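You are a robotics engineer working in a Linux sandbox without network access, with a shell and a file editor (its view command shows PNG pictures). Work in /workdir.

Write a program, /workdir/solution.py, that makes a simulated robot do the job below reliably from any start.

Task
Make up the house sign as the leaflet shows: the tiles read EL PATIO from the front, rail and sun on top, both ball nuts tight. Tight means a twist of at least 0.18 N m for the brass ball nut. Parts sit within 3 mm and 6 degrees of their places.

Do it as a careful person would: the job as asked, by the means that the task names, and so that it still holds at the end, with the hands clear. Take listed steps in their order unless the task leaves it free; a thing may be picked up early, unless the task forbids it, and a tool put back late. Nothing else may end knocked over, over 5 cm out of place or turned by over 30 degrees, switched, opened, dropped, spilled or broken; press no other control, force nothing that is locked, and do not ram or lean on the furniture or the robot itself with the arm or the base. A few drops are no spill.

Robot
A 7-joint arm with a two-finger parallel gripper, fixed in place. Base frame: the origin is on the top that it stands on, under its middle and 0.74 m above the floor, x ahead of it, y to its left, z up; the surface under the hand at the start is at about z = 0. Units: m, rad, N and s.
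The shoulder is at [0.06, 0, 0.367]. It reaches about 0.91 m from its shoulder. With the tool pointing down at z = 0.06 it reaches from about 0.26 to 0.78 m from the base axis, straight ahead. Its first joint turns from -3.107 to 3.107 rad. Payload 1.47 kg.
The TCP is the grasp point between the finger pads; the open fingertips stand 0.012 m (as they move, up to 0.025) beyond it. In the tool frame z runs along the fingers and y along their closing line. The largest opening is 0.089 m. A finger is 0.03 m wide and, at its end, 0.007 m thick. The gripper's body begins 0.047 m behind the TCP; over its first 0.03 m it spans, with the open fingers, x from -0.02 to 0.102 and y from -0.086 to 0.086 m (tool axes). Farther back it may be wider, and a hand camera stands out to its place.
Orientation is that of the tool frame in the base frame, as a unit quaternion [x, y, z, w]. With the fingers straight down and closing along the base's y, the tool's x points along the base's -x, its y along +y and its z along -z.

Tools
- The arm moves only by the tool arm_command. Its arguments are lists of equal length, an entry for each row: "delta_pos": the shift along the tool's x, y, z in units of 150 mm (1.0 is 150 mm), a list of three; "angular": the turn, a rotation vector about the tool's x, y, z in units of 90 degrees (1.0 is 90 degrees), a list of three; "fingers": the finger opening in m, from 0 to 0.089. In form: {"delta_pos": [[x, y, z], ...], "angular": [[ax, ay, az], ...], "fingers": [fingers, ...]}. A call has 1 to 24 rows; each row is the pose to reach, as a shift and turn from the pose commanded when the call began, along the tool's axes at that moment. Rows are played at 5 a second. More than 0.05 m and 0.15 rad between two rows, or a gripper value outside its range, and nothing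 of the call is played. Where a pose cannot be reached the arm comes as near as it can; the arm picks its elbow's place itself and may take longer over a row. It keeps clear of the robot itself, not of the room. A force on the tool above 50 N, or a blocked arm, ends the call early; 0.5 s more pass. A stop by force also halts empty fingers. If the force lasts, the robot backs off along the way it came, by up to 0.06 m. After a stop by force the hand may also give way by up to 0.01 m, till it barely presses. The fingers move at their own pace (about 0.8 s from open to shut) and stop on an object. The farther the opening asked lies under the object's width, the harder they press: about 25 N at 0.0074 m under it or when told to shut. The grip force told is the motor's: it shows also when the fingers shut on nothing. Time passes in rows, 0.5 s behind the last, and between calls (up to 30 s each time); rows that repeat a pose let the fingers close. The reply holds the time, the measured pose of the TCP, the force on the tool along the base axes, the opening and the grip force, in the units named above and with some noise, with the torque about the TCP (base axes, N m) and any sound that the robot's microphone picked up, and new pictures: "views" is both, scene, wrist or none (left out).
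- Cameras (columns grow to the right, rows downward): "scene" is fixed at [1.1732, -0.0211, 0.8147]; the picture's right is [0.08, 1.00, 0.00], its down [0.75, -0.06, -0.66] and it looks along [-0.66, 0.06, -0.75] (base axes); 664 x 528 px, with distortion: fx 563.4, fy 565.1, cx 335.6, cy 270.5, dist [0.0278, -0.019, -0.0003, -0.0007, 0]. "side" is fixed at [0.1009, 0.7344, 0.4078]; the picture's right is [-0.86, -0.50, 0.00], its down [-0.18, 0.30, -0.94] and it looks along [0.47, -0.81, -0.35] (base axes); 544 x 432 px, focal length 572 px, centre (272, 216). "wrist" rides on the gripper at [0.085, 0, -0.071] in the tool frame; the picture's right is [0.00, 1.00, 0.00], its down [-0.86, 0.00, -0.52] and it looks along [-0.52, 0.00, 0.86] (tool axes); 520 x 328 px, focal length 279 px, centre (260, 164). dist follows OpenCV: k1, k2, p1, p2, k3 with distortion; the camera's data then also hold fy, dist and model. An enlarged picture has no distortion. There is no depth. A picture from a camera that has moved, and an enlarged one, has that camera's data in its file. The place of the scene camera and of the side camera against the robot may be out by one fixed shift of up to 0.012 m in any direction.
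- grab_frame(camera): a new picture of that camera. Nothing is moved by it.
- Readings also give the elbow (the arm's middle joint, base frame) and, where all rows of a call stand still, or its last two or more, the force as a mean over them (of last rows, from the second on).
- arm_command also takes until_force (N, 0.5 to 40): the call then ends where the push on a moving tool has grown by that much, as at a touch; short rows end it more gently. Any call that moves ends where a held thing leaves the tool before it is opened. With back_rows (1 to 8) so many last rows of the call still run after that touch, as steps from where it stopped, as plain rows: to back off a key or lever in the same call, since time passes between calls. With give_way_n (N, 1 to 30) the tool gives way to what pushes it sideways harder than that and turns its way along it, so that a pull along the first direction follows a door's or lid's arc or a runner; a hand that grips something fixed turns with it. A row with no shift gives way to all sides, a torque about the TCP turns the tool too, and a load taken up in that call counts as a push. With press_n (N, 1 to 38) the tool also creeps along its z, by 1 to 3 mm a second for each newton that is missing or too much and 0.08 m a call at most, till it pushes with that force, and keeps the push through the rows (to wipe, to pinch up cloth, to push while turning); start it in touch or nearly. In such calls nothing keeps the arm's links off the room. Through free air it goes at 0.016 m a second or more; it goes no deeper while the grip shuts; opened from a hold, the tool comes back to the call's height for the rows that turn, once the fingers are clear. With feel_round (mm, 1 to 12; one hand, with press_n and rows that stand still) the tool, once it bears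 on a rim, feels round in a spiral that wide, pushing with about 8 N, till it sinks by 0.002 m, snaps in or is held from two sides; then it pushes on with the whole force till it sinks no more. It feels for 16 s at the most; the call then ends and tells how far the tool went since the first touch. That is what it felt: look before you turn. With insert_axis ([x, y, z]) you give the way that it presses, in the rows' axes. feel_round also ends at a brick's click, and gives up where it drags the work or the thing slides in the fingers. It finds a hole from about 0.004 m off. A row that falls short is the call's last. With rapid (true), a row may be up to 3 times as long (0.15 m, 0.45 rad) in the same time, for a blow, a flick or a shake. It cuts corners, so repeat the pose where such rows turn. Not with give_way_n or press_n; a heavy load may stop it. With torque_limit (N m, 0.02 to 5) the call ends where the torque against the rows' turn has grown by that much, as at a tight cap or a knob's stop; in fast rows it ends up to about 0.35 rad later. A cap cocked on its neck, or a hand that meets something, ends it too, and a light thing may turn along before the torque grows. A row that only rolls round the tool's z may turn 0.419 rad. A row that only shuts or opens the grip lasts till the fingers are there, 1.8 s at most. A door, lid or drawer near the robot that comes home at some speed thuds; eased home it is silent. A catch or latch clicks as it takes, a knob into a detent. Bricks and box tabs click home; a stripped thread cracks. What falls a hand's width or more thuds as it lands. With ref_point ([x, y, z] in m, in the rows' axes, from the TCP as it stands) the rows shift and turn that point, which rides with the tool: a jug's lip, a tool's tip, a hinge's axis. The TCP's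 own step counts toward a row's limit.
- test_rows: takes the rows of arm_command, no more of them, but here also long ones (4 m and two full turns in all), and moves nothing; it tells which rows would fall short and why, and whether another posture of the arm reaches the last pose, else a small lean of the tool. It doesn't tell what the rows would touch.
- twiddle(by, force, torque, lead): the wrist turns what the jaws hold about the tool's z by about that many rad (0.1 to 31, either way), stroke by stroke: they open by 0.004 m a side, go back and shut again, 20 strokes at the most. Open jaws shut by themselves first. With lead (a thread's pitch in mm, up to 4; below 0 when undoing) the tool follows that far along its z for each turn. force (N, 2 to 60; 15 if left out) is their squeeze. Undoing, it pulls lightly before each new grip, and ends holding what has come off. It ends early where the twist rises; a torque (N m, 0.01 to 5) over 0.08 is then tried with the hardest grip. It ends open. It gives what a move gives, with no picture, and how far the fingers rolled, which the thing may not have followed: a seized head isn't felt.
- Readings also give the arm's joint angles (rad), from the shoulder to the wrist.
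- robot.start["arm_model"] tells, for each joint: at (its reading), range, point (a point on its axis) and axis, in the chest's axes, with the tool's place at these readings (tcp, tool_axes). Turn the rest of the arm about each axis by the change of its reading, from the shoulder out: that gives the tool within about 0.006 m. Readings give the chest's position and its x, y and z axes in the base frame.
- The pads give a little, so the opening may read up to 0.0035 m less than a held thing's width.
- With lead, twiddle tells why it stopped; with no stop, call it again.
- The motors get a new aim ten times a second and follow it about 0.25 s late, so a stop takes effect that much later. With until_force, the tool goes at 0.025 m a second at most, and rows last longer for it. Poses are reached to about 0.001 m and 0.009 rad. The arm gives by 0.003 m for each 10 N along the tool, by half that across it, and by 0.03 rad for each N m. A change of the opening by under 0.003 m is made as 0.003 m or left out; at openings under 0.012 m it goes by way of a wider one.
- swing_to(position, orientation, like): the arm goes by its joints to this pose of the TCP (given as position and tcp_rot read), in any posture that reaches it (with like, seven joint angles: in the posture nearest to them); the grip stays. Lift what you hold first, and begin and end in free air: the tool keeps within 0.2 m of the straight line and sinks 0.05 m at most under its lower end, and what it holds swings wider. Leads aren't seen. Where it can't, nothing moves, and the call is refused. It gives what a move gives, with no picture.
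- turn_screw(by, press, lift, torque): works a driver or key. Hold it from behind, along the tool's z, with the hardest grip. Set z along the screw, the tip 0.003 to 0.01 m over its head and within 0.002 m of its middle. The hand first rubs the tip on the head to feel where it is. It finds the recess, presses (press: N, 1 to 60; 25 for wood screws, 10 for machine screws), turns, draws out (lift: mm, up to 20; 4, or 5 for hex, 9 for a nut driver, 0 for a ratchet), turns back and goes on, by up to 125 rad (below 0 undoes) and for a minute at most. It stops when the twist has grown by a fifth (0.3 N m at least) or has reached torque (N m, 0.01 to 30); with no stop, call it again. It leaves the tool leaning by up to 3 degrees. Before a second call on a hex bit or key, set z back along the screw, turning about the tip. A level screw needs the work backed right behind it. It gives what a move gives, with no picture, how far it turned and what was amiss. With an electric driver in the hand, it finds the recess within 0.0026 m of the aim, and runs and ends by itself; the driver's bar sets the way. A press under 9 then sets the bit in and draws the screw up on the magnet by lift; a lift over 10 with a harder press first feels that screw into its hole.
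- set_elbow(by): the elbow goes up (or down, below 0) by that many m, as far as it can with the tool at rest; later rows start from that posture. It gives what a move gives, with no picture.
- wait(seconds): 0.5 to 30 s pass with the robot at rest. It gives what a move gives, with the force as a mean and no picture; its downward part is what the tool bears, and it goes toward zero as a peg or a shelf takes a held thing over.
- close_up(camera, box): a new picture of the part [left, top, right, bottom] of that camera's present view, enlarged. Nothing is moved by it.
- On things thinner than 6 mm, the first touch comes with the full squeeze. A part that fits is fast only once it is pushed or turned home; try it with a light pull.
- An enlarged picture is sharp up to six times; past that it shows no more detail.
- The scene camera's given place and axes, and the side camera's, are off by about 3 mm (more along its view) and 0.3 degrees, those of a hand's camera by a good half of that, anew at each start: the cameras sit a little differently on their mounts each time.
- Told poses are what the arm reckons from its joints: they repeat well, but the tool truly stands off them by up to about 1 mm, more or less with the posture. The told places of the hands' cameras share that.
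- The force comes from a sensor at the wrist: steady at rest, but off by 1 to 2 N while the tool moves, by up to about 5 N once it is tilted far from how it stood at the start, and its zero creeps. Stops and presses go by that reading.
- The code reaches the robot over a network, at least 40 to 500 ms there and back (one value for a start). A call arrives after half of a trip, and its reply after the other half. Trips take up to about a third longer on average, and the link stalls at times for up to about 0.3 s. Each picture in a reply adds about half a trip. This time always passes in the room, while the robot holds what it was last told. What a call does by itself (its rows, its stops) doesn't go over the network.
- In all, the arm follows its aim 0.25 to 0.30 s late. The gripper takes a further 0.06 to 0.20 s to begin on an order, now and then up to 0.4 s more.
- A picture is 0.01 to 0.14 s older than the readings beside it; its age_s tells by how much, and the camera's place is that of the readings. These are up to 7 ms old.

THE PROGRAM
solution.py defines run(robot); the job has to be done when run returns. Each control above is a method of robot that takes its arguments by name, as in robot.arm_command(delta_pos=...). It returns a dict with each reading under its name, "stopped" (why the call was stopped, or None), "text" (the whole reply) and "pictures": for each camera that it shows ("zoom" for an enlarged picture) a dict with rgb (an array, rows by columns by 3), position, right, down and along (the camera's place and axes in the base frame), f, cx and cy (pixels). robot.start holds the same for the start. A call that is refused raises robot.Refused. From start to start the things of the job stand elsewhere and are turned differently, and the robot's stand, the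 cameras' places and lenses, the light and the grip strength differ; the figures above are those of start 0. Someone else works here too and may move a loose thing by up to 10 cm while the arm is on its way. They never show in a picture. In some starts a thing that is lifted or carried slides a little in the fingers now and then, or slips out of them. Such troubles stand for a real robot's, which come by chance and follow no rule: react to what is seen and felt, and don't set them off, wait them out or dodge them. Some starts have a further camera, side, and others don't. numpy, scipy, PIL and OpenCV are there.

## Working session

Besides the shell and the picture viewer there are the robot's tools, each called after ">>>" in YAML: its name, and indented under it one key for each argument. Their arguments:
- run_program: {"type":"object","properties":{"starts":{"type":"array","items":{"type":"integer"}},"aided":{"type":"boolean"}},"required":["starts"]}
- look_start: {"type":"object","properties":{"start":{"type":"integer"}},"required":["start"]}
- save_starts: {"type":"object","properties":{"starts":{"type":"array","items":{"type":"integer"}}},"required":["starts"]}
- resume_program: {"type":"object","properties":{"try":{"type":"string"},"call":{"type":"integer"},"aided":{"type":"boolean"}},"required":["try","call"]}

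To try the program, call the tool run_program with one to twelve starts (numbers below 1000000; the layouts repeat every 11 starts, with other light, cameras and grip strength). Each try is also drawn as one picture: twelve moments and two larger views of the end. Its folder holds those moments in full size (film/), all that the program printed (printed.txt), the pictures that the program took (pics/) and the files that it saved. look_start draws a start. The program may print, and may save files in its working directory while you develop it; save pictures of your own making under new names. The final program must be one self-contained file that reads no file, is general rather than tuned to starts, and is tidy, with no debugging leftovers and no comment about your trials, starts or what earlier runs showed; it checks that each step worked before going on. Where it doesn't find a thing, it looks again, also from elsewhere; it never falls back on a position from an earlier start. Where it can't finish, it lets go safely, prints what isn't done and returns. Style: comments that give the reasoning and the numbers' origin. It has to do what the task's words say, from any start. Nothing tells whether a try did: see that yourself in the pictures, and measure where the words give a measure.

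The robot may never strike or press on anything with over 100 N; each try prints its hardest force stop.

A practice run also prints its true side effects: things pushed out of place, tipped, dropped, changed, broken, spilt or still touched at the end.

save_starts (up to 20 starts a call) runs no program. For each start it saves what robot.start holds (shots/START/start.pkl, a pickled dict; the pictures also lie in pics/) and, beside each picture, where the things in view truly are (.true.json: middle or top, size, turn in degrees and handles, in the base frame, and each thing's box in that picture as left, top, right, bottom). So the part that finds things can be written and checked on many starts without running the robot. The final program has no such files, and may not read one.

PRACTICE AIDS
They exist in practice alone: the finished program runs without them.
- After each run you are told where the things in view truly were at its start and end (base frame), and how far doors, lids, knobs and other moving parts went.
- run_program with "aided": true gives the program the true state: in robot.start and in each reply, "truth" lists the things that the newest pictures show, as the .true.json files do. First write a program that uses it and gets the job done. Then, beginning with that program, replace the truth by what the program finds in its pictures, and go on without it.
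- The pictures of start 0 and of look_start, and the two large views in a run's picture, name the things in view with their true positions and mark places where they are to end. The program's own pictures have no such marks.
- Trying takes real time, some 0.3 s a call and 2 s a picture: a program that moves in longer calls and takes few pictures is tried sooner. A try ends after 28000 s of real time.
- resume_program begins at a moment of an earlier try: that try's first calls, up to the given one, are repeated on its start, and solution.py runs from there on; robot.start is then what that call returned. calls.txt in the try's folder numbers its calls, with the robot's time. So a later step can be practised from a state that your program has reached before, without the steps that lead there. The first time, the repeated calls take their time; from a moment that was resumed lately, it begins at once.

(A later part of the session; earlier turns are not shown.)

```bash
cd /workdir && cat src/c_vision.py src/c_search.py src/d_arm.py
```

```text
# --------------------------------------------------------------------------------------
# Pictures and outline fitting
# --------------------------------------------------------------------------------------

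# Colours are taken relative to the table's green in the same picture, which removes
# exposure and colour cast. So measured, (red, green, blue) is about (1, 1, 1) for the
# table, (0.4, 0.33, 0.4) for black iron, (0.9, 0.55, 0.5) for wood, (1.5, 0.9, 0.8) for
# the tiles' bare clay and (1.0, 0.7, 0.4) for brass. Each material below is a map from 0
# to 1, with its ramp set between the material and what may lie beside it.

def relative_colour(rgb):
    colour = cv2.GaussianBlur(rgb.astype(np.float32) + 1, (0, 0), 0.8)
    coarse = cv2.blur(colour, (7, 7))[::4, ::4].reshape(-1, 3)
    coarse = coarse[coarse[:, 1] > 0.6 * np.median(coarse[:, 1])]
    greenness = np.log(coarse[:, 1] / np.maximum(coarse[:, 0], 0.9 * coarse[:, 2]))
    table = coarse[greenness > np.percentile(greenness, 93) - 0.07]
    return colour / np.median(table, axis=0)


def ramp(value, nothing, full):
    return np.clip((value - nothing) / (full - nothing), 0, 1)


def sombre(red, green, blue):
    """Iron, wood, clay or brass against the table, even where the table lies in shadow."""
    return ramp(2.5 * green - 1.5 * np.maximum(red, blue), 0.95, 0.22)


def iron(red, green, blue):
    return ramp(green, 0.62, 0.42) * ramp((red + blue) / green, 2.1, 2.25) * ramp(red / blue, 1.5, 1.25)


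def not_table(red, green, blue):
    return ramp(np.maximum(red, blue) - green, 0.06, 0.22)


def brass(red, green, blue):
    return ramp(blue / green, 0.80, 0.66) * ramp(red / green, 1.1, 1.25)


def wood(red, green, blue):
    """Wood and clay, which differ only in brightness."""
    return ramp(red / green, 1.25, 1.45) * ramp(blue / green, 0.66, 0.78) * ramp(blue / green, 1.1, 1.0)


# The next three are left unclipped, so that an edge lies just where they fall most steeply.

def ruddy(red, green, blue):
    return 2.2 * (1 - green / red)


def golden(red, green, blue):
    return 2.0 * (1 - blue / red)


def glowing(red, green, blue):
    """The bare top of a tile against its stand."""
    return (2 * red - green) / 1.3


def clay(red, green, blue):
    return ramp(2 * red - green, 1.3, 1.8)


def steel(red, green, blue):
    return ramp(np.minimum(red, blue), 0.5, 1.3)


def paper(red, green, blue):
    return ramp(np.minimum(red, blue) / green, 1.02, 1.07) * ramp(green, 0.6, 0.8)


WEAKEST_EDGE = 0.2        # step in a material's map over four pixels


class View:
    """An undistorted picture and its camera; x runs right, y down and z along the view."""

    def __init__(self, picture, told, correction, tool, opening):
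        self.rgb = picture["rgb"]
        self.colour = relative_colour(self.rgb)
        self.f = picture["f"]
        self.middle = np.array([picture["cx"], picture["cy"]]) - 0.5    # in array indices
        self.size = np.array(self.rgb.shape[1::-1])
        self.told, self.pose, self.tool = told, told @ correction, tool
        self.hidden = placed(tool, finger_shape(opening))

    def project(self, points, pose=None):
        """Pixels and depths of points."""
        pose = self.pose if pose is None else pose
        local = (points - pose[:3, 3]) @ pose[:3, :3]
        depth = np.maximum(local[..., 2], 0.004)
        return self.middle + self.f * local[..., :2] / depth[..., None], depth

    def map(self, material):
        return material(*cv2.split(self.colour))

    def shows(self, pixels, border=2):
        return np.all((pixels >= border) & (pixels <= self.size - 1 - border), axis=-1)

    def hull(self, solid):
        """Indices and pixels of a solid's outline, and the outward normals of its sides."""
        pixels = self.project(solid)[0]
        index = cv2.convexHull(pixels.astype(np.float32), returnPoints=False)[:, 0]
        corners = pixels[index]
        sides = np.roll(corners, -1, axis=0) - corners
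        normals = sides[:, ::-1] * [1, -1] / (np.linalg.norm(sides, axis=1)[:, None] + 1e-9)
        return index, corners, normals

    def cover(self, solids):
        """Mask of the pixels that the solids cover."""
        mask = np.zeros(self.rgb.shape[:2], np.uint8)
        for solid in solids:
            corners = np.clip(self.hull(solid)[1], -2e4, 2e4)
            cv2.fillConvexPoly(mask, np.round(corners * 8).astype(np.int32), 1, shift=3)
        return mask


def sample(image, pixels):
    """Bilinear values of an image at a grid of pixels."""
    pixels = pixels.astype(np.float32)
    return cv2.remap(image, pixels[..., 0], pixels[..., 1], cv2.INTER_LINEAR,
                     borderMode=cv2.BORDER_REPLICATE)


def within(hull, pixels, margin=0.0):
    _, corners, normals = hull
    return (pixels @ normals.T - np.sum(corners * normals, axis=1)).max(axis=1) < margin


def outline(view, solids, blockers, spacing=5):
    """Points on the joint outline of convex solids, leaving out what blockers overlap.

    A point is given by two vertices and its share of the way between them, so that it
    moves with the model. Returns these, and the point's outward normal in the picture.
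    """
    hulls = [view.hull(solid) for solid in solids]
    others = [view.hull(solid) for solid in list(blockers) + view.hidden]
    found, offset = [], 0
    for solid, hull in zip(solids, hulls):
        index, corners, normals = hull
        after = np.roll(index, -1)
        lengths = np.linalg.norm(np.roll(corners, -1, axis=0) - corners, axis=1)
        ends = np.cumsum(lengths)
        way = np.arange(spacing / 2, min(ends[-1], 2e4), spacing)
        side = np.searchsorted(ends, way)
        share = 1 - (ends[side] - way) / lengths[side]
        points = solid[index[side]] * (1 - share[:, None]) + solid[after[side]] * share[:, None]
        pixels = view.project(points)[0]
        free = view.shows(pixels, 4)
        for other in hulls:
            if other is not hull:
                free &= ~within(other, pixels + 2 * normals[side])
        for other in others:
            free &= ~within(other, pixels, 4)
        found.append(np.column_stack([index[side] + offset, after[side] + offset, share,
                                      normals[side]])[free])
        offset += len(solid)
    found = np.vstack(found)
    return found[:, 0].astype(int), found[:, 1].astype(int), found[:, 2:3], found[:, 3:]


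def nearest_edges(image, pixels, normals, reach):
    """How many pixels along each normal the image falls most steeply, and by how much."""
    half = int(np.ceil(reach.max())) + 4
    steps = np.arange(-half, half + 1)
    profiles = sample(image, pixels[:, None] + steps[None, :, None] * normals[:, None])
    fall = profiles[:, :-4] - profiles[:, 4:]
    steps = steps[2:-2]
    liking = fall * np.exp(-0.5 * (steps / reach[:, None]) ** 2) * (np.abs(steps) <= reach[:, None])
    liking = liking[:, 1:-1] * (fall[:, 1:-1] >= np.maximum(fall[:, :-2], fall[:, 2:]))
    rows, best = np.arange(len(fall)), np.argmax(liking, axis=1) + 1
    before, peak, after = (fall[rows, best + k] for k in (-1, 0, 1))
    bend = np.minimum(before + after - 2 * peak, -1e-6)      # a parabola finds the peak between pixels
    return steps[best] + np.clip(0.5 * (before - after) / bend, -1, 1), peak * (liking.max(axis=1) > 0)


def fit_outline(views, model, leeway, material, reach, blockers=(), camera=None):
    """Fit a model's outline to the edges in the views, searching ever more narrowly.

    model(values, view) gives the solids; the values start at zero and are expected within
    their leeway. camera(values, view) may give the camera's pose. Returns the values and
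    the share of the outline that then lies on an edge, short sides counting like long ones.
    """
    leeway = np.array(leeway, float)
    values = np.zeros(len(leeway))
    images = [cv2.GaussianBlur(view.map(material), (0, 0), 1.2) for view in views]

    def pixels_of(trial, view, first, second, share):
        vertices = np.vstack(model(trial, view))
        points = vertices[first] * (1 - share) + vertices[second] * share
        return view.project(points, camera(trial, view) if camera else None)

    agreement = 0.0
    for width in np.geomspace(reach, 0.0008, 7):
        misses, slopes, scales, votes, total = [], [], [], [], 0.0
        for view, image in zip(views, images):
            if camera:
                view.pose = camera(values, view)
            *points, normals = outline(view, model(values, view), blockers)
            if len(normals) == 0:
                continue
            pixels, depth = pixels_of(values, view, *points)
            size = depth / view.f
            miss, strength = nearest_edges(image, pixels, normals, np.clip(width / size, 2.5, 90))
            good = strength > WEAKEST_EDGE
            slope = [np.sum((pixels_of(values + step, view, *points)[0] - pixels) * normals, axis=1)
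                     for step in np.diag(leeway * 1e-3)]
            misses.append((miss * size)[good])
            slopes.append((np.array(slope).T * size[:, None] * 1e3)[good])
            scales.append(np.maximum(size, width / 3)[good])
            vote = 1 / (np.sum(normals @ normals.T > 0.9, axis=1) + 5)
            votes.append(vote[good])
            total += vote.sum()
        if sum(map(len, misses)) < 12:
            return values, 0.0
        miss, slope, scale = np.concatenate(misses), np.vstack(slopes), np.concatenate(scales)
        step = np.zeros(len(values))
        for _ in range(8):       # least squares with Cauchy weights, so that stray edges count little
            weight = 1 / (scale ** 2 + (miss - slope @ step) ** 2)
            weighted = slope.T * weight
            step = np.linalg.solve(weighted @ slope + np.eye(len(step)),
                                   weighted @ miss - values / leeway)
        values = values + step * leeway
        agreement = np.concatenate(votes) @ (np.abs(miss - slope @ step) < scale + 0.0003) / total
    return values, agreement


# --------------------------------------------------------------------------------------
# Coarse search: a thing's plan is slid and turned over level slices of the pictures
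# --------------------------------------------------------------------------------------

CELL = 0.003


def flanks(x, y):
    """A rectangle (ranges or half widths, as for box) and its mirror images in x and y."""
    return [box(x, y, 0) * [sx, sy, 1] for sx in (-1, 1) for sy in (-1, 1)]


def surround(x, y, near=0.010, far=0.022):
    return flanks((x + near, x + far), y + far) + flanks(x + far, (y + near, y + far))


def tile_tops(sign):
    return [carry(slot, box(0.015, 0.004, 0)) * [1, sign, 1] for slot in SLOTS]


# A plan is a list of layers: material, height, weight, and where that material should be
# (or, with a negative weight, should not be). A perfect match scores about 1.
FRAME_PLAN = [(iron, 0.025, 0.5, flanks(0.205, 0.008)),
              (iron, 0.010, 0.5, flanks(about(0.15, 0.012), (0.02, 0.042))),
              (iron, 0.010, -0.7, flanks(0.12, (0.03, 0.05)))]
RAIL_PLAN = [(iron, 0.012, 1.0, flanks(0.213, 0.009)), (iron, 0.012, -0.7, flanks(0.2, (0.022, 0.035))),
             (iron, 0.012, -0.2, flanks((0.22, 0.245), 0.009))]
EMPTY_STAND_PLAN = [(wood, 0.010, 1.0, flanks(0.076, 0.060)), (wood, 0.010, -1.0, surround(0.078, 0.063))]
TILE_STAND_PLAN = EMPTY_STAND_PLAN + [(clay, 0.087, 0.4, tile_tops(1)), (clay, 0.087, -0.4, tile_tops(-1))]
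SUN_PLAN = [(wood, 0.010, 0.6, flanks(0.028, 0.023)), (wood, 0.010, -0.6, surround(0.030, 0.025)),
            (brass, 0.048, 0.6, flanks(0.022, 0.003)), (brass, 0.048, -0.4, flanks(0.02, (0.010, 0.018)))]
NUT_PLAN = [(brass, BALL_MIDDLE, 1.0, flanks(0.008, 0.008)),
            (brass, BALL_MIDDLE, -1.0, surround(0.012, 0.012)),
            (wood, BALL_MIDDLE, -0.5, surround(0.012, 0.012))]
LEAFLET_PLAN = [(paper, 0.0, 0.4, [box(0.2, (LEAFLET_FOOT + 0.003, LEAFLET_FOOT + 0.03), 0)]),
                (paper, 0.0, -0.4, [box(0.2, (LEAFLET_FOOT - 0.03, LEAFLET_FOOT - 0.003), 0)]),
                (paper, LEAFLET_HEIGHT / 2, 0.6, [box(0.205, (-0.06, 0.0), 0)]),
                (paper, LEAFLET_HEIGHT / 2, -0.6, flanks((0.215, 0.24), 0.04))]


def search(views, plan, region, yaws, known):
    """The best place for a plan in a region (x and y ranges), as a score and a pose.

    What the known solids or the fingers cover in a picture is left out of it.
    """
    half = int(max(np.linalg.norm(patch[:, :2], axis=1).max()
                   for layer in plan for patch in layer[3]) / CELL) + 2
    xs, ys = (np.arange(low - half * CELL, high + half * CELL, CELL) for low, high in region)
    grid = np.stack(np.meshgrid(xs, ys, 0.0), axis=-1)[:, :, 0]
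    open_parts = [1 - cv2.dilate(view.cover(list(known) + view.hidden), np.ones((3, 3))) for view in views]
    slices = {}
    for material, height, _, _ in plan:
        if (material, height) not in slices:
            total, seen = 0.0, 0.0
            for view, open_part in zip(views, open_parts):
                pixels = view.project(grid + height * UP)[0]
                usable = sample(open_part, pixels) * view.shows(pixels)
                total, seen = total + usable * sample(view.map(material), pixels), seen + usable
            slices[material, height] = (total / np.maximum(seen, 1)).astype(np.float32)

    best = np.full((len(ys) - 2 * half, len(xs) - 2 * half), -np.inf)
    best_yaw = np.zeros(best.shape)
    for yaw in yaws:
        kernels = dict.fromkeys(slices, 0.0)
        for material, height, weight, patches in plan:
            mask = np.zeros((2 * half + 1, 2 * half + 1), np.uint8)
            for patch in placed(turn(z=yaw), patches):
                corners = cv2.convexHull(np.round((patch[:, :2] / CELL + half) * 16).astype(np.int32))
                cv2.fillConvexPoly(mask, corners, 1, shift=4)
            kernels[material, height] += weight * mask / mask.sum()
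        score = sum(cv2.matchTemplate(slices[key], kernel.astype(np.float32), cv2.TM_CCORR)
                    for key, kernel in kernels.items())
        best_yaw[score > best] = yaw
        best = np.maximum(best, score)

    row, column = np.unravel_index(np.argmax(best), best.shape)
    return best[row, column], on_table(xs[column + half], ys[row + half], best_yaw[row, column])


def fit_on_table(views, shape, pose, material, reach, blockers=(), turning=0.1):
    """Refine where a thing stands; returns its pose and the outline's agreement."""
    def moved(values):
        return shift(*pose[:3, 3]) @ on_table(*values) @ shift(*-pose[:3, 3]) @ pose

    values, agreement = fit_outline(views, lambda values, _: placed(moved(values), shape),
                                    [reach, reach, turning], material, reach, blockers)
    return moved(values), agreement


# --------------------------------------------------------------------------------------
# The arm
# --------------------------------------------------------------------------------------

def pose_from(position, axes):
    pose = shift(*position)
    pose[:3, :3] = Rotation.from_matrix(np.column_stack(axes)).as_matrix()
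    return pose


def camera_pose(picture):
    return pose_from(picture["position"], [picture["right"], picture["down"], picture["along"]])


class Kinematics:
    """The robot's model of its arm, used to tell beforehand what it reaches and where it passes."""

    def __init__(self, start):
        model, chest = start["arm_model"], np.array(start["chest position"])
        self.reference = np.array(model["at"])
        self.lowest, self.highest = np.array(model["range"]).T + [[0.12], [-0.12]]
        self.lowest[3] = 0.65          # the elbow is straight at 0.4, and the tool sluggish near that
        self.points = np.array(model["point"]) + chest
        self.axes = np.array(model["axis"]) / np.linalg.norm(model["axis"], axis=1)[:, None]
        self.tool = pose_from(model["tcp"] + chest, model["tool_axes"])

    def forward(self, joints):
        """The tool's pose, and a point and the axis of each joint."""
        pose, points, axes = np.eye(4), [], []
        for point, axis, angle in zip(self.points, self.axes, joints - self.reference):
            points.append(carry(pose, point))
            axes.append(pose[:3, :3] @ axis)
            step = turn(*axis * angle)
            step[:3, 3] = point - step[:3, :3] @ point
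            pose = pose @ step
        return pose @ self.tool, np.array(points), np.array(axes)

    def azimuth(self, point):
        return np.arctan2(*(point - self.points[0])[1::-1])

    def solve(self, goal, joints=None):
        """Joints for a tool pose, with the elbow on top; None where it is out of reach."""
        if joints is None:
            azimuth = self.azimuth(carry(goal, [0, 0, -0.25]))      # of the wrist
            joints = np.array([azimuth, 0.4, 0, 1.8, 0, 1.0, wrapped(azimuth - heading(goal))])
        for _ in range(40):        # damped Newton steps; a radian counts as 0.3 m
            pose, points, axes = self.forward(joints)
            miss = np.append(goal[:3, 3] - pose[:3, 3], 0.3 * rotation_vector(goal @ inverse(pose)))
            slope = np.vstack([np.cross(axes, pose[:3, 3] - points).T, 0.3 * axes.T])
            back = slope.T @ np.linalg.inv(slope @ slope.T + 1e-4 * np.eye(6))
            step = back @ miss - (np.eye(7) - back @ slope)[2] * 0.5 * joints[2]
            before = joints
            joints = np.clip(joints + step * 0.3 / max(0.3, np.abs(step).max()), self.lowest, self.highest)
            if np.abs(joints - before).max() < 5e-4:
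                break
        return joints if np.linalg.norm(miss) < 0.0008 else None

    def limb_spheres(self, joints):
        """Generous spheres round the wrist and the forearm."""
        _, points, axes = self.forward(joints)
        middles = [points[5] - back * axes[4] for back in np.arange(0, 0.35, 0.04)]
        middles += [points[6] - back * axes[6] for back in (0.04, 0.08)]
        return np.column_stack([middles, np.full(len(middles), 0.065)])


class Hand:
    """Moves the tool and the fingers, and takes pictures with the hand camera."""

    def __init__(self, robot):
        self.robot = robot
        self.arm = Kinematics(robot.start)
        self.note(robot.start)
        self.aim, self.fingers = self.pose, min(self.opening, FULLY_OPEN)
        self.picture = robot.start["pictures"]["wrist"]
        self.mount = inverse(self.arm.tool) @ camera_pose(self.picture)
        self.correction = np.eye(4)
        self.gripped = None            # the opening at which a part is held

    def note(self, reply):
        self.pose = pose_from(reply["position"], Rotation.from_quat(reply["tcp_rot"]).as_matrix().T)
        self.joints, self.opening = np.array(reply["joint angles"]), reply["opening"]
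        self.force, self.torque = np.array(reply["force"]), np.array(reply["ft_torque"])
        return reply

    def check_grip(self):
        """The opening is steady to 0.5 mm while a part is held, so a change means a slip."""
        if self.gripped and abs(self.opening - self.gripped) > 0.0015:
            self.gripped = None
            raise Mishap("it slipped")

    def rows(self, poses, **options):
        """Play poses along a line as rows; returns why the call was stopped, or None.

        Rows count from the pose last commanded, which is not told and so is tracked here.
        After a touch it lies on the line, as far on as the tool got.
        """
        steps = [inverse(self.aim) @ pose for pose in poses]
        reply = self.note(self.robot.arm_command(
            delta_pos=[(step[:3, 3] / 0.15).tolist() for step in steps],
            angular=[(rotation_vector(step) / (90 * DEG)).tolist() for step in steps],
            fingers=[float(self.fingers)] * len(steps), **options))
        line, made = steps[-1][:3, 3], (inverse(self.aim) @ self.pose)[:3, 3]
        share = made @ line / (line @ line + 1e-12) if reply["stopped"] else 1.0
        self.aim = between(self.aim, poses[-1], share)
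        if gap(self.aim, self.pose)[0] > 0.003:
            self.aim = self.pose
        self.check_grip()
        return reply["stopped"]

    def move(self, goal, step=0.03, **options):
        """Go straight to a pose in rows of that length; returns why it was stopped, or None."""
        distance, angle = gap(self.aim, goal)
        count = int(np.ceil(max(distance / step, angle / 0.1) - 1e-6))
        poses = [between(self.aim, goal, share) for share in np.linspace(0, 1, count + 1)[1:]]
        for first in range(0, count, 24):
            stopped = self.rows(poses[first:first + 24], **options)
            if stopped:
                return stopped
        return None

    def swing(self, goal, joints):
        reply = self.robot.swing_to(position=goal[:3, 3].tolist(), like=joints.tolist(),
                                    orientation=Rotation.from_matrix(goal[:3, :3]).as_quat().tolist())
        self.note(reply)
        self.aim = self.pose if reply["stopped"] else goal
        self.check_grip()
        return reply["stopped"]

    def set_fingers(self, opening):
        self.fingers, self.gripped = opening, None
        self.rows([self.aim] * 2)

    def rest(self):
        self.note(self.robot.wait(seconds=0.5))

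    def look(self, point=None, zoom=1):
        """A picture, enlarged round a point if asked."""
        self.rest()
        if zoom == 1:
            picture = self.robot.grab_frame(camera="wrist")["pictures"]["wrist"]
        else:
            size = np.array(self.picture["rgb"].shape[1::-1])
            local = carry(inverse(self.pose @ self.mount), point)
            half = size / 2 / zoom
            middle = np.clip(size / 2 + self.picture["f"] * local[:2] / local[2], half, size - half)
            box = np.append(middle - half, middle + half).tolist()
            picture = self.robot.close_up(camera="wrist", box=box)["pictures"]["zoom"]
        told = camera_pose(picture)
        return View(picture, told, self.correction, told @ inverse(self.mount), self.opening)
```

```bash
cd /workdir && cat src/e_reading.py src/f_bench.py src/z_dev.py; cat t_p4.py off.py lg.sh build.py
```

```text
# --------------------------------------------------------------------------------------
# Reading the tiles
# --------------------------------------------------------------------------------------

# Each motif is a list of brush strokes: colour, width and path, in mm from the middle of
# the tile's foot as seen from the front.
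BLUE, YELLOW, RED, GREEN = (0.2, 0.22, 0.55), (0.95, 0.8, 0.15), (0.85, 0.25, 0.15), (0.25, 0.5, 0.25)
MOTIFS = {
    "E": [(BLUE, 5, [(7, 56), (-4, 56), (-4, 21), (7, 21)]), (BLUE, 5, [(-4, 39), (5, 39)])],
    "L": [(BLUE, 5, [(-4, 56), (-4, 21), (7, 21)])],
    "P": [(BLUE, 5, [(-6, 21), (-6, 56), (3, 56), (8, 51), (8, 42), (3, 37), (-6, 37)])],
    "A": [(BLUE, 5, [(-8, 21), (0, 56), (8, 21)]), (BLUE, 5, [(-5, 30), (5, 30)])],
    "T": [(BLUE, 5, [(-7, 56), (7, 56)]), (BLUE, 5, [(0, 56), (0, 21)])],
    "I": [(BLUE, 5, [(0, 21), (0, 56)])],
    "O": [(BLUE, 5, [(-3, 21), (3, 21), (7, 26), (7, 51), (3, 56), (-3, 56), (-7, 51), (-7, 26), (-3, 21)])],
    "lemon": [(YELLOW, 22, [(0, 28), (0, 34)]), (GREEN, 7, [(-9, 51), (9, 51)])],
    "flower": [(RED, 26, [(0, 38), (0, 38)]), (YELLOW, 8, [(0, 38), (0, 38)])],
}


def painted(strokes):
    """A motif on white, a pixel to the millimetre, from x = -13 to 13 and z = 17 to 62."""
    image = np.ones((46, 27, 3), np.float32)
    for colour, width, path in strokes:
        cv2.polylines(image, [np.array(path, np.int32) + [13, -17]], False, colour, width)
    return cv2.GaussianBlur(image, (0, 0), 1.0)


def face_of(view, tile):
    """The tile's face as if seen squarely, with a margin for error all round the motif."""
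    grid = np.stack(np.meshgrid(np.arange(-16, 17), -4.0, np.arange(12, 68), indexing="ij"), axis=-1)
    face = sample(view.rgb.astype(np.float32), view.project(carry(tile.pose, grid[:, 0].swapaxes(0, 1) / 1000))[0])
    return face / np.percentile(face, 85, axis=(0, 1)).astype(np.float32)


def likeness(face, motif):
    return cv2.matchTemplate(face, painted(MOTIFS[motif]), cv2.TM_CCOEFF_NORMED).max()
# --------------------------------------------------------------------------------------
# The bench: what stands where, and how the hand gets about among it
# --------------------------------------------------------------------------------------

# How each kind of thing is looked for: its shape, the solids whose outline is fitted and
# their material, its plan, the turn after which it looks the same, and how many there are.
Kind = namedtuple("Kind", "shape outline material plan period count")
KINDS = {
    "leaflet": Kind(LEAFLET, LEAFLET_BOARD, paper, LEAFLET_PLAN, 360, 1),
    "frame": Kind(FRAME + THREADS, FRAME, sombre, FRAME_PLAN, 180, 1),
    "rail": Kind(RAIL, RAIL, sombre, RAIL_PLAN, 180, 1),
    "tile stand": Kind(TILE_STAND, TILE_STAND, ruddy, TILE_STAND_PLAN, 360, 2),
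    "sun stand": Kind(SUN_STAND, SUN_STAND, ruddy, SUN_PLAN, 180, 1),
    "nut": Kind(NUT, NUT_AS_SEEN, golden, NUT_PLAN, 1, 2),
}
# How a fallen part may come to rest; a nut may also stay on the base of a stand.
RESTS = {"rail": [np.eye(4), RAIL_LYING, HALF_TURN @ RAIL_LYING],
         "nut": [raised(rest, height) for height in (0, 0.012) for rest in
                 [np.eye(4)] + [turn(z=yaw * DEG) @ NUT_LYING for yaw in range(0, 360, 45)]]}
LEAST_SCORE = 0.6          # true finds score over 0.7, look-alikes under 0.5
WORKPLACE = (0.08, 0.98), (-0.70, 0.55)

# Survey stops: distance and azimuth from the first joint, and lean. The second round looks
# from between the stops of the first. Their height clears the leaflet by 0.1 m.
SURVEY_ROUNDS = [[(0.36, 45, 22), (0.38, 8, 22), (0.40, -30, 22), (0.64, -38, 31), (0.66, -8, 31),
                  (0.52, 20, 22)],
                 [(0.48, 62, 10), (0.30, 25, 10), (0.30, -12, 10), (0.50, -55, 10), (0.62, -22, 10),
                  (0.62, 4, 10)]]
SURVEY_HEIGHT = 0.39
LONGEST_SLIDE = 0.025      # so much lower a part may come to hang in the fingers

ORIENTATIONS = [pointing_down(yaw * DEG, lean * DEG) @ turn(x=roll * DEG) for yaw in range(0, 360, 15)
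                for lean in range(-30, 46, 15) for roll in range(-30, 31, 15)]
HAND_SPHERES = spheres(HAND) + [0, 0, 0, 0.003]      # its measures are rougher than the fingers'


def facing(yaw):
    """A liking for orientations: upright above all, and with the camera's side toward yaw."""
    return lambda orientation: np.cos(heading(orientation) - yaw) - 12 * orientation[2, 2]


def turned_toward(pose, yaw):
    """Of a pose and its half turn, the one that heads more nearly that way."""
    return pose if np.cos(heading(pose) - yaw) > 0 else pose @ HALF_TURN


class Bench:
    def __init__(self, hand):
        self.hand, self.arm = hand, hand.arm
        self.things = [Thing("plinth", PLINTH, np.eye(4))]

    def named(self, name):
        return [thing for thing in self.things if thing.name == name]

    def held_by(self, holder):
        return [thing for thing in self.things if thing.holder is holder]

    def besides(self, *things):
        return [thing for thing in self.things if thing not in things]

    # Getting about

    def room(self, tool, joints, opening, ignored=None, slides=(0.0,)):
        """The clearance of the hand, the arm and whatever the hand holds, slid down by so much."""
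        load = self.held_by(self.hand)
        balls = [moved_spheres(tool, HAND_SPHERES), moved_spheres(tool, finger_spheres(round(opening, 3))),
                 self.arm.limb_spheres(joints)]
        balls = np.vstack(balls + [moved_spheres(raised(tool @ thing.place, -slide), thing.spheres)
                                   for thing in load for slide in slides])
        return min(np.min(balls[:, 2] - balls[:, 3]), clearance(balls, self.besides(ignored, *load)))

    def room_at(self, joints):
        return self.room(self.arm.forward(joints)[0], joints, self.hand.opening, slides=(0.0, LONGEST_SLIDE))

    def is_clear(self, first, last, needed):
        """Whether the way between two postures, straight in the joints, has that much room.

        From an end that is itself tighter, the room need only grow step by step.
        """
        count = int(np.abs(last - first).max() / 0.05) + 2
        growth = 0.001 * np.arange(count) - 0.003
        least = np.minimum(self.room_at(first) + growth, self.room_at(last) + growth[::-1]).clip(0, needed)
        return all(self.room_at(joints) > need for joints, need in zip(np.linspace(first, last, count), least))

    def ways_up(self, pose, joints):
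        """Heights and postures straight above a pose, as far up as the way is clear."""
        needed = min(0.02, self.room_at(joints)) - 0.004
        ways = [(0.0, joints)]
        for rise in np.arange(0.04, 0.3, 0.04):
            joints = self.arm.solve(raised(pose, rise), joints)
            if joints is None or self.room_at(joints) < needed:
                break
            ways.append((rise, joints))
        return ways

    def travel(self, goal):
        """Rise as far as need be, swing over and come down on the goal.

        Swinging by the joints also keeps the elbow on top, where the clearances assume it.
        """
        hand, start, final = self.hand, self.hand.aim, self.arm.solve(goal)
        if np.less(gap(start, goal), (0.01, 0.1)).all():
            hand.move(goal)
            return
        if final is None:
            raise Trouble("a pose is out of reach")
        ways = sorted(product(self.ways_up(start, hand.joints), self.ways_up(goal, final)),
                      key=lambda way: way[0][0] + way[1][0])
        for needed, ((up, first), (down, last)) in product((0.02, 0.008), ways):
            if self.is_clear(first, last, needed):
                log("travel", up, down, needed, goal[:3, 3], final)  # dev
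                try:
                    stopped = hand.move(raised(start, up)) or hand.swing(raised(goal, down), last) or hand.move(goal)
                except hand.robot.Refused:
                    continue
                if stopped:
                    raise Trouble(f"the arm was stopped on its way ({stopped})")
                return
        raise Trouble("there is no clear way for the arm")

    def look_at(self, point, distance, liking, zoom=1):
        """A picture of a point, from the best-liked orientation that is within reach and clear."""
        for orientation in sorted(ORIENTATIONS, key=liking, reverse=True):
            pose = shift(*point - carry(orientation @ self.hand.mount, distance * UP)) @ orientation
            joints = self.arm.solve(pose)
            if joints is not None and self.room_at(joints) > 0.025:
                self.travel(pose)
                return self.hand.look(point, zoom)
        raise Trouble("there is no place to look from")

    def look_from_front(self, point, back, distance):
        """A picture of what stands round a point, looking toward back as far as the reach allows."""
        def frontal(orientation):
            return min((orientation @ self.hand.mount)[:3, 2] @ back, 0.55) - 0.3 * orientation[2, 2]

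        return self.look_at(point, distance, frontal, distance / 0.15)

    def views_of(self, thing):
        """Pictures of a thing, taken as they are asked for: from here, then from other sides."""
        if thing.name == "rail":       # only a view from the side shows both its ends
            for angle in (-90, 90):
                yield self.look_at(thing.middle, 0.33, facing(heading(thing.pose) + angle * DEG))
            return
        zoom = np.clip(0.15 / np.ptp(thing.bounds, axis=0).max(), 1, 2.5)
        yield self.hand.look(thing.middle, zoom)
        for angle in (70, -70, 0):
            yield self.look_at(thing.middle, 0.25, facing(self.arm.azimuth(thing.middle) + angle * DEG), zoom)

    def tour(self, stops):
        """Pictures from survey stops, taken as they are asked for."""
        hand = self.hand
        for radius, azimuth, lean in stops:
            pose = on_table(*self.arm.points[0, :2], azimuth * DEG) @ shift(radius, 0, SURVEY_HEIGHT)
            self.travel(pose @ pointing_down(0, lean * DEG))
            yield hand.look()

    # Finding things

    def survey(self):
        """Look over the table and find everything; where something is missing, look again."""
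        hand, views = self.hand, []
        hand.move(raised(hand.aim, SURVEY_HEIGHT - hand.aim[2, 3]))
        for stops in SURVEY_ROUNDS:
            del self.things[1:]
            views += self.tour(stops)
            missing = self.find_all(views)
            if not missing:
                return
        raise Trouble(f"found no {missing}")

    def find_all(self, views):
        """Find the things from the largest down; returns the name of one that is missing."""
        known = PLINTH[:1]
        for name, kind in KINDS.items():
            yaws = np.arange(0, kind.period, 3) * DEG
            for _ in range(kind.count):
                score, pose = search(views, kind.plan, WORKPLACE, yaws, known)
                log("found", name, score, pose[:2, 3], heading(pose) / DEG)  # dev
                if score < LEAST_SCORE:
                    return name
                thing = Thing(name, kind.shape, pose)
                self.things.append(thing)
                if name == "tile stand":
                    self.things += [Thing("tile", TILE, slot, thing) for slot in SLOTS]
                if name == "sun stand":
                    self.things.append(Thing("sun", SUN, SUN_SLOT, thing))
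                self.refine(thing, views, 0.06 if name == "leaflet" else 0.012)
                known = known + placed(thing.pose, kind.outline) + solids_of(self.held_by(thing))
        # The front of the sign is the side that the leaflet and the tiles face.
        front = np.angle(sum(np.exp(1j * heading(thing.pose))
                             for thing in self.named("leaflet") + self.named("tile stand")))
        for thing in self.named("frame") + self.named("rail") + self.named("sun stand"):
            thing.place = turned_toward(thing.place, front)
        return None

    def find_again(self, thing):
        """Find a thing that was moved or fell: near its last place first, then all over the table."""
        kind, point = KINDS[thing.name], thing.position * [1, 1, 0]
        plan = EMPTY_STAND_PLAN if thing.name == "tile stand" else kind.plan
        reach = 0.6 if thing.name == "nut" else 0.14        # a nut rolls
        region = [np.clip(about(middle, reach), *limits) for middle, limits in zip(point, WORKPLACE)]
        self.hand.set_fingers(FULLY_OPEN)
        nearby = (self.look_at(point, 0.40, facing(self.arm.azimuth(point) + angle * DEG)) for angle in (0, 70, -70))
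        for view in chain(nearby, *map(self.tour, SURVEY_ROUNDS)):
            score, pose = search([view], plan, region, np.arange(0, min(kind.period, 180), 3) * DEG,
                                 self.blockers(thing, *self.held_by(thing)))
            log("again", thing.name, score, pose[:2, 3], heading(pose) / DEG)  # dev
            keep("again " + thing.name, view)  # dev
            if score > LEAST_SCORE and self.settle(thing, turned_toward(pose, heading(thing.pose))):
                return
        raise Trouble(f"the {thing.name} is gone")

    def settle(self, thing, pose):
        """Tell from two sides how a thing rests about that place; returns whether it is there."""
        kind, thing.place = KINDS[thing.name], pose
        views = list(islice(self.views_of(thing), 3))
        keep("settle " + thing.name, (views, pose))  # dev
        fits = [fit_on_table(views, kind.outline, pose @ rest, kind.material, 0.015, self.blockers(thing))
                for rest in RESTS.get(thing.name, [np.eye(4)])]
        thing.place, agreement = max(fits, key=lambda fit: fit[1])
        log("settle", thing.name, np.round([fit[1] for fit in fits], 2), thing.middle, thing.pose[:3, 2])  # dev
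        return agreement > 0.5

    def blockers(self, *things):
        """The solids that may hide, or lie behind, the outline of these things."""
        others = self.besides(self.things[0], *things)
        return PLINTH[:1] + [solid for thing in others for solid in placed(
            thing.pose, LEAFLET_BOARD if thing.name == "leaflet" else thing.shape)]

    def refine(self, thing, views, reach, needed=0.0):
        """Fit a thing that stands on the table to the views; returns whether it agrees that well."""
        kind = KINDS[thing.name]
        pose, agreement = fit_on_table(views, kind.outline, thing.pose, kind.material, reach, self.blockers(thing))
        log("refine", thing.name, agreement, pose[:3, 3], heading(pose) / DEG)  # dev
        if agreement >= needed:
            thing.place = pose
        return agreement >= needed

    def measure(self, part, view, reach):
        """Fit a part that sits in a holder to the view; returns its pose and the agreement."""
        outline, material = {"rail": (RAIL, iron), "nut": (NUT_AS_SEEN, golden), "sun": (SUN, golden)}.get(
            part.name, (TILE_TOP, glowing))
        pose, agreement = fit_on_table([view], outline, part.pose, material, reach, turning=0.01)
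        log("measure", part.name, agreement, (inverse(part.pose) @ pose)[:2, 3] * 1000)  # dev
        return pose, agreement

    def calibrate(self):
        """Find the frame closely, and with it how the camera sits on its mount.

        Seen with the hand turned three ways, the camera's error moves the frame three ways,
        so the two can be told apart.
        """
        frame, = self.named("frame")
        views = []
        for end, turns in ((0.17, (-100, 0, 100)), (-0.17, (100, 0, -100))):
            point = carry(frame.pose, [end, 0, 0.03])
            views += [self.look_at(point, 0.27, facing(self.arm.azimuth(point) + angle * DEG), 2)
                      for angle in turns]

        def correction(values):
            return shift(*values[3:6]) @ turn(*values[6:])

        # The outline brings the model near; the bright screw heads then give the sharper fix.
        for shape, material in ((FRAME, sombre), (SCREW_HEADS, steel)):
            values, agreement = fit_outline(
                views, lambda values, _: placed(frame.pose @ on_table(*values[:3]), shape),
                [0.005, 0.005, 0.02] + [0.002] * 3 + [0.004] * 3, material, 0.006, self.blockers(frame),
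                lambda values, view: view.told @ correction(values))
            log("calibrate", agreement, values * 1000)  # dev
            if agreement < 0.5:
                raise Trouble("the frame could not be measured")
            frame.place = frame.pose @ on_table(*values[:3])
        self.hand.correction = correction(values)

    def read_tiles(self, wanted):
        """Name the tiles by their motifs, sharing out the wanted ones as they fit best."""
        tiles = self.named("tile")
        scores = np.zeros((len(tiles), len(wanted)))
        for distance in (0.27, 0.22, 0.32):
            for stand in self.named("tile stand"):
                view = self.look_from_front(stand.position + 0.05 * UP, stand.pose[:3, 1], distance)
                self.refine(stand, [view], 0.008)
                for tile in self.held_by(stand):
                    face = face_of(view, tile)
                    keep("face", face)  # dev
                    scores[tiles.index(tile)] = [likeness(face, motif) for motif in wanted]
            rows, columns = linear_sum_assignment(scores, maximize=True)
            log("read", [wanted[column] for column in columns], scores[rows, columns], "\n", scores.round(2))  # dev
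            if scores[rows, columns].min() > 0.5:
                for row, column in zip(rows, columns):
                    tiles[row].name = wanted[column] + " tile"
                return
        raise Trouble("the tiles could not be read")
# ---- development only ----
import pickle as _pickle, time as _time, traceback as _traceback
np.set_printoptions(precision=4, suppress=True, linewidth=200)
_log = open("log.txt", "w")
_count = [0, 0]
_t0 = _time.time()
def log(*words):
    print(*[round(float(w), 4) if isinstance(w, (float, np.floating)) else w for w in words], file=_log, flush=True)
def _plain(x):
    if isinstance(x, View):
        return dict(view=True, jpg=cv2.imencode(".png", x.rgb)[1], f=x.f, middle=x.middle, told=x.told, pose=x.pose, tool=x.tool, opening=x.opening)
    if isinstance(x, (list, tuple)):
        return [_plain(y) for y in x]
    return x
_kept = open("kept.pkl", "wb")
def keep(tag, what):
    _count[0] += 1
    log("keep", _count[0], tag)
    _pickle.dump((_count[0], tag, _plain(what), [(t.name, t.pose, getattr(t.holder, "name", "hand" if t.holder else None)) for t in _job[0].bench.things], _truth[0]), _kept); _kept.flush()
_job = []
_truth = [None]
_init = Job.__init__
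def _job_init(self, robot):
    _job.append(self); _init(self, robot)
Job.__init__ = _job_init
_view_init = View.__init__
def _vinit(self, picture, told, correction, tool, opening):
    _view_init(self, picture, told, correction, tool, opening); self.opening = opening
View.__init__ = _vinit
_refine = Bench.refine
def _refine2(self, thing, views, *a, **k):
    if len(views) < 3: keep("refine " + thing.name, (views, thing.pose))
    return _refine(self, thing, views, *a, **k)
Bench.refine = _refine2
def _mid(m): return carry(m.pose, (m.bounds[0] + m.bounds[1]) / 2)
def _same(mine, true):
    if mine.endswith("tile"): return true.endswith("tile") and (mine == "tile" or true.replace("letter ", "") == mine.lower())
    return {"rail": "top rail", "nut": "brass ball nut", "sun": "sun crest", "tile stand": "tile stand", "leaflet": "house sign leaflet"}.get(mine) == true
class _Robot:
    def __init__(self, robot):
        self._r = robot; self.start = robot.start; self.Refused = robot.Refused
    def __getattr__(self, name):
        def call(**k):
            r = getattr(self._r, name)(**k)
            _count[1] += 1
            if r.get("truth") is not None and name in ("grab_frame", "close_up"):
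                tr = r["truth"]; tr = tr["things"] if isinstance(tr, dict) else tr
                _truth[0] = tr
                for t in tr:
                    if "centre" not in t: continue
                    mine = [(np.linalg.norm(_mid(m) - t["centre"]), m) for m in _job[0].bench.things if _same(m.name, t["name"])]
                    if mine:
                        d, m = min(mine, key=lambda p: p[0]); held = m.holder is _job[0].hand
                        if held or d > 0.004 or t.get("tilt", 0) > 2:
                            e = t["centre"] - _mid(m)
                            log("   TRUE", "HELD" if held else "OFF", t["name"], t["centre"], "err", (e @ (_job[0].hand.pose if held else m.pose)[:3, :3] * 1000).round(1), "yaw", t["yaw"], round(heading(m.pose) / DEG), "tilt", t.get("tilt"))
            if "position" in r and name != "wait":
                extra = {a: b for a, b in k.items() if a not in ("delta_pos", "angular", "fingers", "position", "orientation", "like")}
                log(f"  [{_count[1]}] {name[:5]} t{r['t']} n{len(k.get('fingers', []))}", extra or "", r["position"], "F", r["force"], "M", r["ft_torque"], "o", r["opening"], "q", r["joint angles"], r["stopped"] or "")
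                lines = [l for l in r["text"].split("\n") if l.split(":")[0] not in ("t", "position", "tcp_rot", "force", "ft_torque", "opening", "grip_force", "joint angles", "elbow", "chest position", "chest axes")]
                if lines: log("     TEXT", " | ".join(lines))
            return r
        return call
_run = run
def run(robot):
    try:
        _run(_Robot(robot))
    except Exception:
        log(_traceback.format_exc()); print(_traceback.format_exc().strip().split("\n")[-1][-110:])
        try:
            _Robot(robot).wait(seconds=2); _Robot(robot).grab_frame(camera="scene"); _Robot(robot).grab_frame(camera="wrist")
        except Exception: pass
    print("real", round(_time.time() - _t0), "cpu", round(_time.process_time()), "calls", _count[1])
from off import *
import time,sys
def desc(p):
    if p is None: return 'NONE'
    g=p[0]; z=g.pose[:3,2]; return f"{'E' if g.width>0.03 else ''}{np.arcsin(np.hypot(*z[:2]))/DEG*np.sign(z@(g.pose[:3,0]*[1,1,0])):.0f}/{(g.pose@shift(z=finger_tip(g.width)-PAD_SPOT))[2,3]*1000:.0f}"
for run in sys.argv[1:]:
    K=[k for k in kept(run,'face')]; job=jobat(run,K[-1][3]); b=job.bench; tiles=b.named('tile')
    st=b.named('tile stand'); far=max(st,key=lambda s:s.position[0]); near=min(st,key=lambda s:s.position[0])
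    for S,N in ((far,['L','A','O','lemon','I']),(near,['P','lemon','E','T','flower'])):
        for s,n in zip(SLOTS,N): min(tiles,key=lambda t:gap(t.pose,S.pose@s)[0]).name=n+' tile'
    out=[]; t0=time.time()
    def bring(part,seats):
        p=job.plan(part,seats) or job.make_room(part,seats)
        out.append(part.name.replace(' tile','')+('>park' if p[1].holder.name=='tile stand' else '')+' '+desc(p)); part.seat(p[1].holder,p[1].place)
    job.bring=bring; job.tighten=lambda nut:None; b.survey=b.calibrate=lambda:None; b.read_tiles=lambda w:None
    try: job.make_sign()
    except Trouble as e: out.append(str(e))
    print(run[4:],round(time.time()-t0),', '.join(out),flush=True)
from kd import *
class FakeRobot:
    def __init__(s,st): s.start=pickle.load(open(f'/workdir/shots/{st%11}/start.pkl','rb'))
def jobat(run,th):
    job=Job(FakeRobot(int(run.split('start')[1]))); T=things(th); job.bench.things=T
    for t,(n,p,h) in zip(T,th):
        if h and h!='hand':
            H=min([x for x in T if x.name==h],key=lambda x:np.linalg.norm(x.position-t.position)); t.seat(H,inverse(H.pose)@p)
    return job
def last(run,tag=None): return list(kept(run,tag))[-1]
def why(job,part,tool,opening):
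    j=job.hand.arm.solve(tool)
    if j is None: return 'reach'
    balls=np.vstack([moved_spheres(tool,np.vstack([HAND_SPHERES,finger_spheres(round(opening,3))])),job.hand.arm.limb_spheres(j)])
    d,n=min([(t.clearance(balls),t.name) for t in job.bench.besides(part)]+[(np.min(balls[:,2]-balls[:,3]),'table')]); return f'{n} {d*1000:.1f}'
#!/bin/bash
# lg.sh run [from-regex] : compact log
awk "/${2:-.}/{f=1} f" /workdir/runs/$1/log.txt | sed "s/joints allow a turn about the tool's z of: \[[-0-9., ]*\]\( | \)\?//; s/mean force: \[[-0-9., ]*\]\( | \)\?//; s/: the force on the tool changed by as much.*/ TOUCH/" | grep -v '^ *TEXT *$' | grep -v 'TEXT stopped in row [0-9]* TOUCH' | grep -v '^keep' | cut -c1-${3:-260}
import sys,re
final='final' in sys.argv
names=['a_head','b_shapes','c_vision','c_search','d_arm','e_reading','f_bench','g_job']
parts=[open(f'/workdir/src/{n}.py').read().strip('\n') for n in names]
if final:
    parts=['\n'.join(l for l in p.split('\n') if not l.rstrip().endswith('# dev')) for p in parts]
else:
    parts.append(open('/workdir/src/z_dev.py').read().strip('\n'))
    parts+=[open(a).read() for a in sys.argv[1:]]
open('/workdir/solution.py','w').write('\n\n\n'.join(parts)+'\n')
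compile(open('/workdir/solution.py').read(),'solution.py','exec')
```

```bash
cd /workdir && sed -i 's/finger_tip(g.width)-PAD_SPOT/finger_tip(g.width)-0.012/; s/b.read_tiles=lambda w:None/b.read_tiles=lambda w:None; job.read_sign=lambda f:None/' t_p4.py && cat kd.py | head -40 && ls runs | tail -30 && nproc
```

```text
from dev import *
V=src('a_head','b_shapes','c_vision','c_search','d_arm','e_reading','f_bench','g_job'); V['log']=lambda *a:None; V['keep']=lambda *a:None
globals().update(V)
def unplain(x):
    if isinstance(x,dict) and x.get('view'):
        v=View(dict(rgb=cv2.imdecode(x['jpg'],1),f=x['f'],cx=x['middle'][0]+.5,cy=x['middle'][1]+.5),x['told'],inverse(x['told'])@x['pose'],x['tool'],x['opening']); v.opening=x['opening']; return v
    if isinstance(x,list): return [unplain(y) for y in x]
    return x
SHAPES=dict(plinth=PLINTH,sun=SUN,**{k:v.shape for k,v in KINDS.items()})
TR=[None]
def kept(run,tag=None):
    f=open(f'/workdir/runs/{run}/kept.pkl','rb')
    while True:
        try: n,t,w,th,*tr=pickle.load(f); TR[0]=tr[0] if tr else None
        except EOFError: return
        if tag is None or t.startswith(tag): yield n,t,unplain(w),th
def things(th): return [Thing(n,SHAPES.get(n,TILE),p) for n,p,h in th]
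def draw(items,out='pics/m1.png',scale=1.0,cols=3,gamma=0.7):
    "items: (view, solids, blockers[, text])"
    def d(k,im):
        v,S,B=items[k][:3]
        if S:
            a,b,t,n=outline(v,S,B); X=np.vstack(S); px=v.project(X[a]*(1-t)+X[b]*t)[0]
            for p in (px+0.5)*scale-0.5: cv2.circle(im,(int(p[0]*8),int(p[1]*8)),5,(255,0,255),-1,cv2.LINE_AA,3)
        if len(items[k])>3: cv2.putText(im,items[k][3],(5,14),0,0.5,(255,255,0),1)
    show([i[0].rgb for i in items],out,scale,gamma,cols,0,d)
010_start17
010_start18
010_start19
010_start20
010_start21
011_start22
011_start23
011_start24
011_start25
011_start26
011_start27
011_start28
011_start29
011_start30
011_start31
011_start32
011_start37
012_start0
013_start33
013_start34
013_start35
013_start36
013_start38
013_start39
013_start40
013_start41
013_start42
013_start43
013_start48
013_start49
2
```

```bash
cd /workdir && timeout 560 python3 t_p4.py 013_start33 013_start34 013_start35 013_start36 013_start48 013_start38 013_start39 013_start40 013_start41 013_start42 013_start43 2>&1 | tail -30
```

```text
start33 3 lemon 0/47, E 0/47, L 25/63, flower 0/47, P 5/55, A 15/55, T 0/47, I 0/47, O 0/47, lemon 10/55, rail 0/16, nut 0/19, nut -10/19, sun 0/32
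start34 4 lemon 0/47, E 0/47, L 5/47, flower 0/47, P 0/47, A 0/47, T 0/47, I 0/47, O 0/47, lemon 0/47, rail 0/16, nut 0/19, nut -20/20, sun 0/32
start35 9 lemon 0/47, E 0/47, L 20/55, flower 0/47, P 0/47, A 10/47, T 0/47, O E0/63, I 0/47, lemon 10/55, rail 0/16, nut 0/19, nut 20/31, sun 0/32
start36 10 lemon 0/47, E 0/47, L 10/47, flower 0/47, P 0/47, A 0/47, T 0/47, I 0/47, O 10/55, lemon 0/47, rail 0/16, nut 0/19, nut -30/31, sun 0/32
start48 30 lemon 0/47, A>park 35/63, L E30/51, E 0/47, flower 20/63, P 0/47, A 0/47, T 20/63, I 0/47, O 20/55, lemon 0/47, rail 0/16, nut 0/19, nut -30/31, sun 0/32
start38 20 lemon 0/47, A>park -50/69, L E30/51, E 0/47, flower 5/47, P 5/47, A 0/47, T 0/47, I 0/69, O 25/63, lemon 5/47, rail 0/16, nut 0/19, nut -10/19, sun 0/32
start39 5 lemon 0/47, E 0/47, L 15/55, flower 5/47, P 0/47, A 5/47, T 10/47, I 5/47, O 0/47, lemon 15/55, rail 0/16, nut 0/19, nut -20/20, sun -20/38
start40 5 lemon 0/47, E 0/47, L 20/55, flower 0/47, P 0/47, A 5/47, T 0/47, I 0/47, O 0/47, lemon 5/47, rail 0/16, nut 0/19, nut -20/20, sun 0/32
start41 8 lemon 0/47, E 0/47, L 5/47, flower 30/63, P 0/47, A 0/47, T 20/63, I 0/47, O -10/55, lemon 0/47, rail 0/16, nut -10/25, nut -20/20, sun -10/32
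start42 3 lemon 0/47, E 0/47, L 25/63, flower 10/47, P 0/47, A 15/55, T 5/47, I 0/47, O 0/47, lemon 10/55, rail 0/16, nut 0/19, nut -10/19, sun 0/32
start43 2 lemon 0/47, E 0/47, L 25/63, flower 10/47, P 0/47, A 10/47, T 0/47, I 0/47, O 0/47, lemon 15/55, rail 0/16, nut 0/19, nut 0/19, sun -10/32
```

```bash
cd /workdir && python3 build.py
```

```text
(no output)
```

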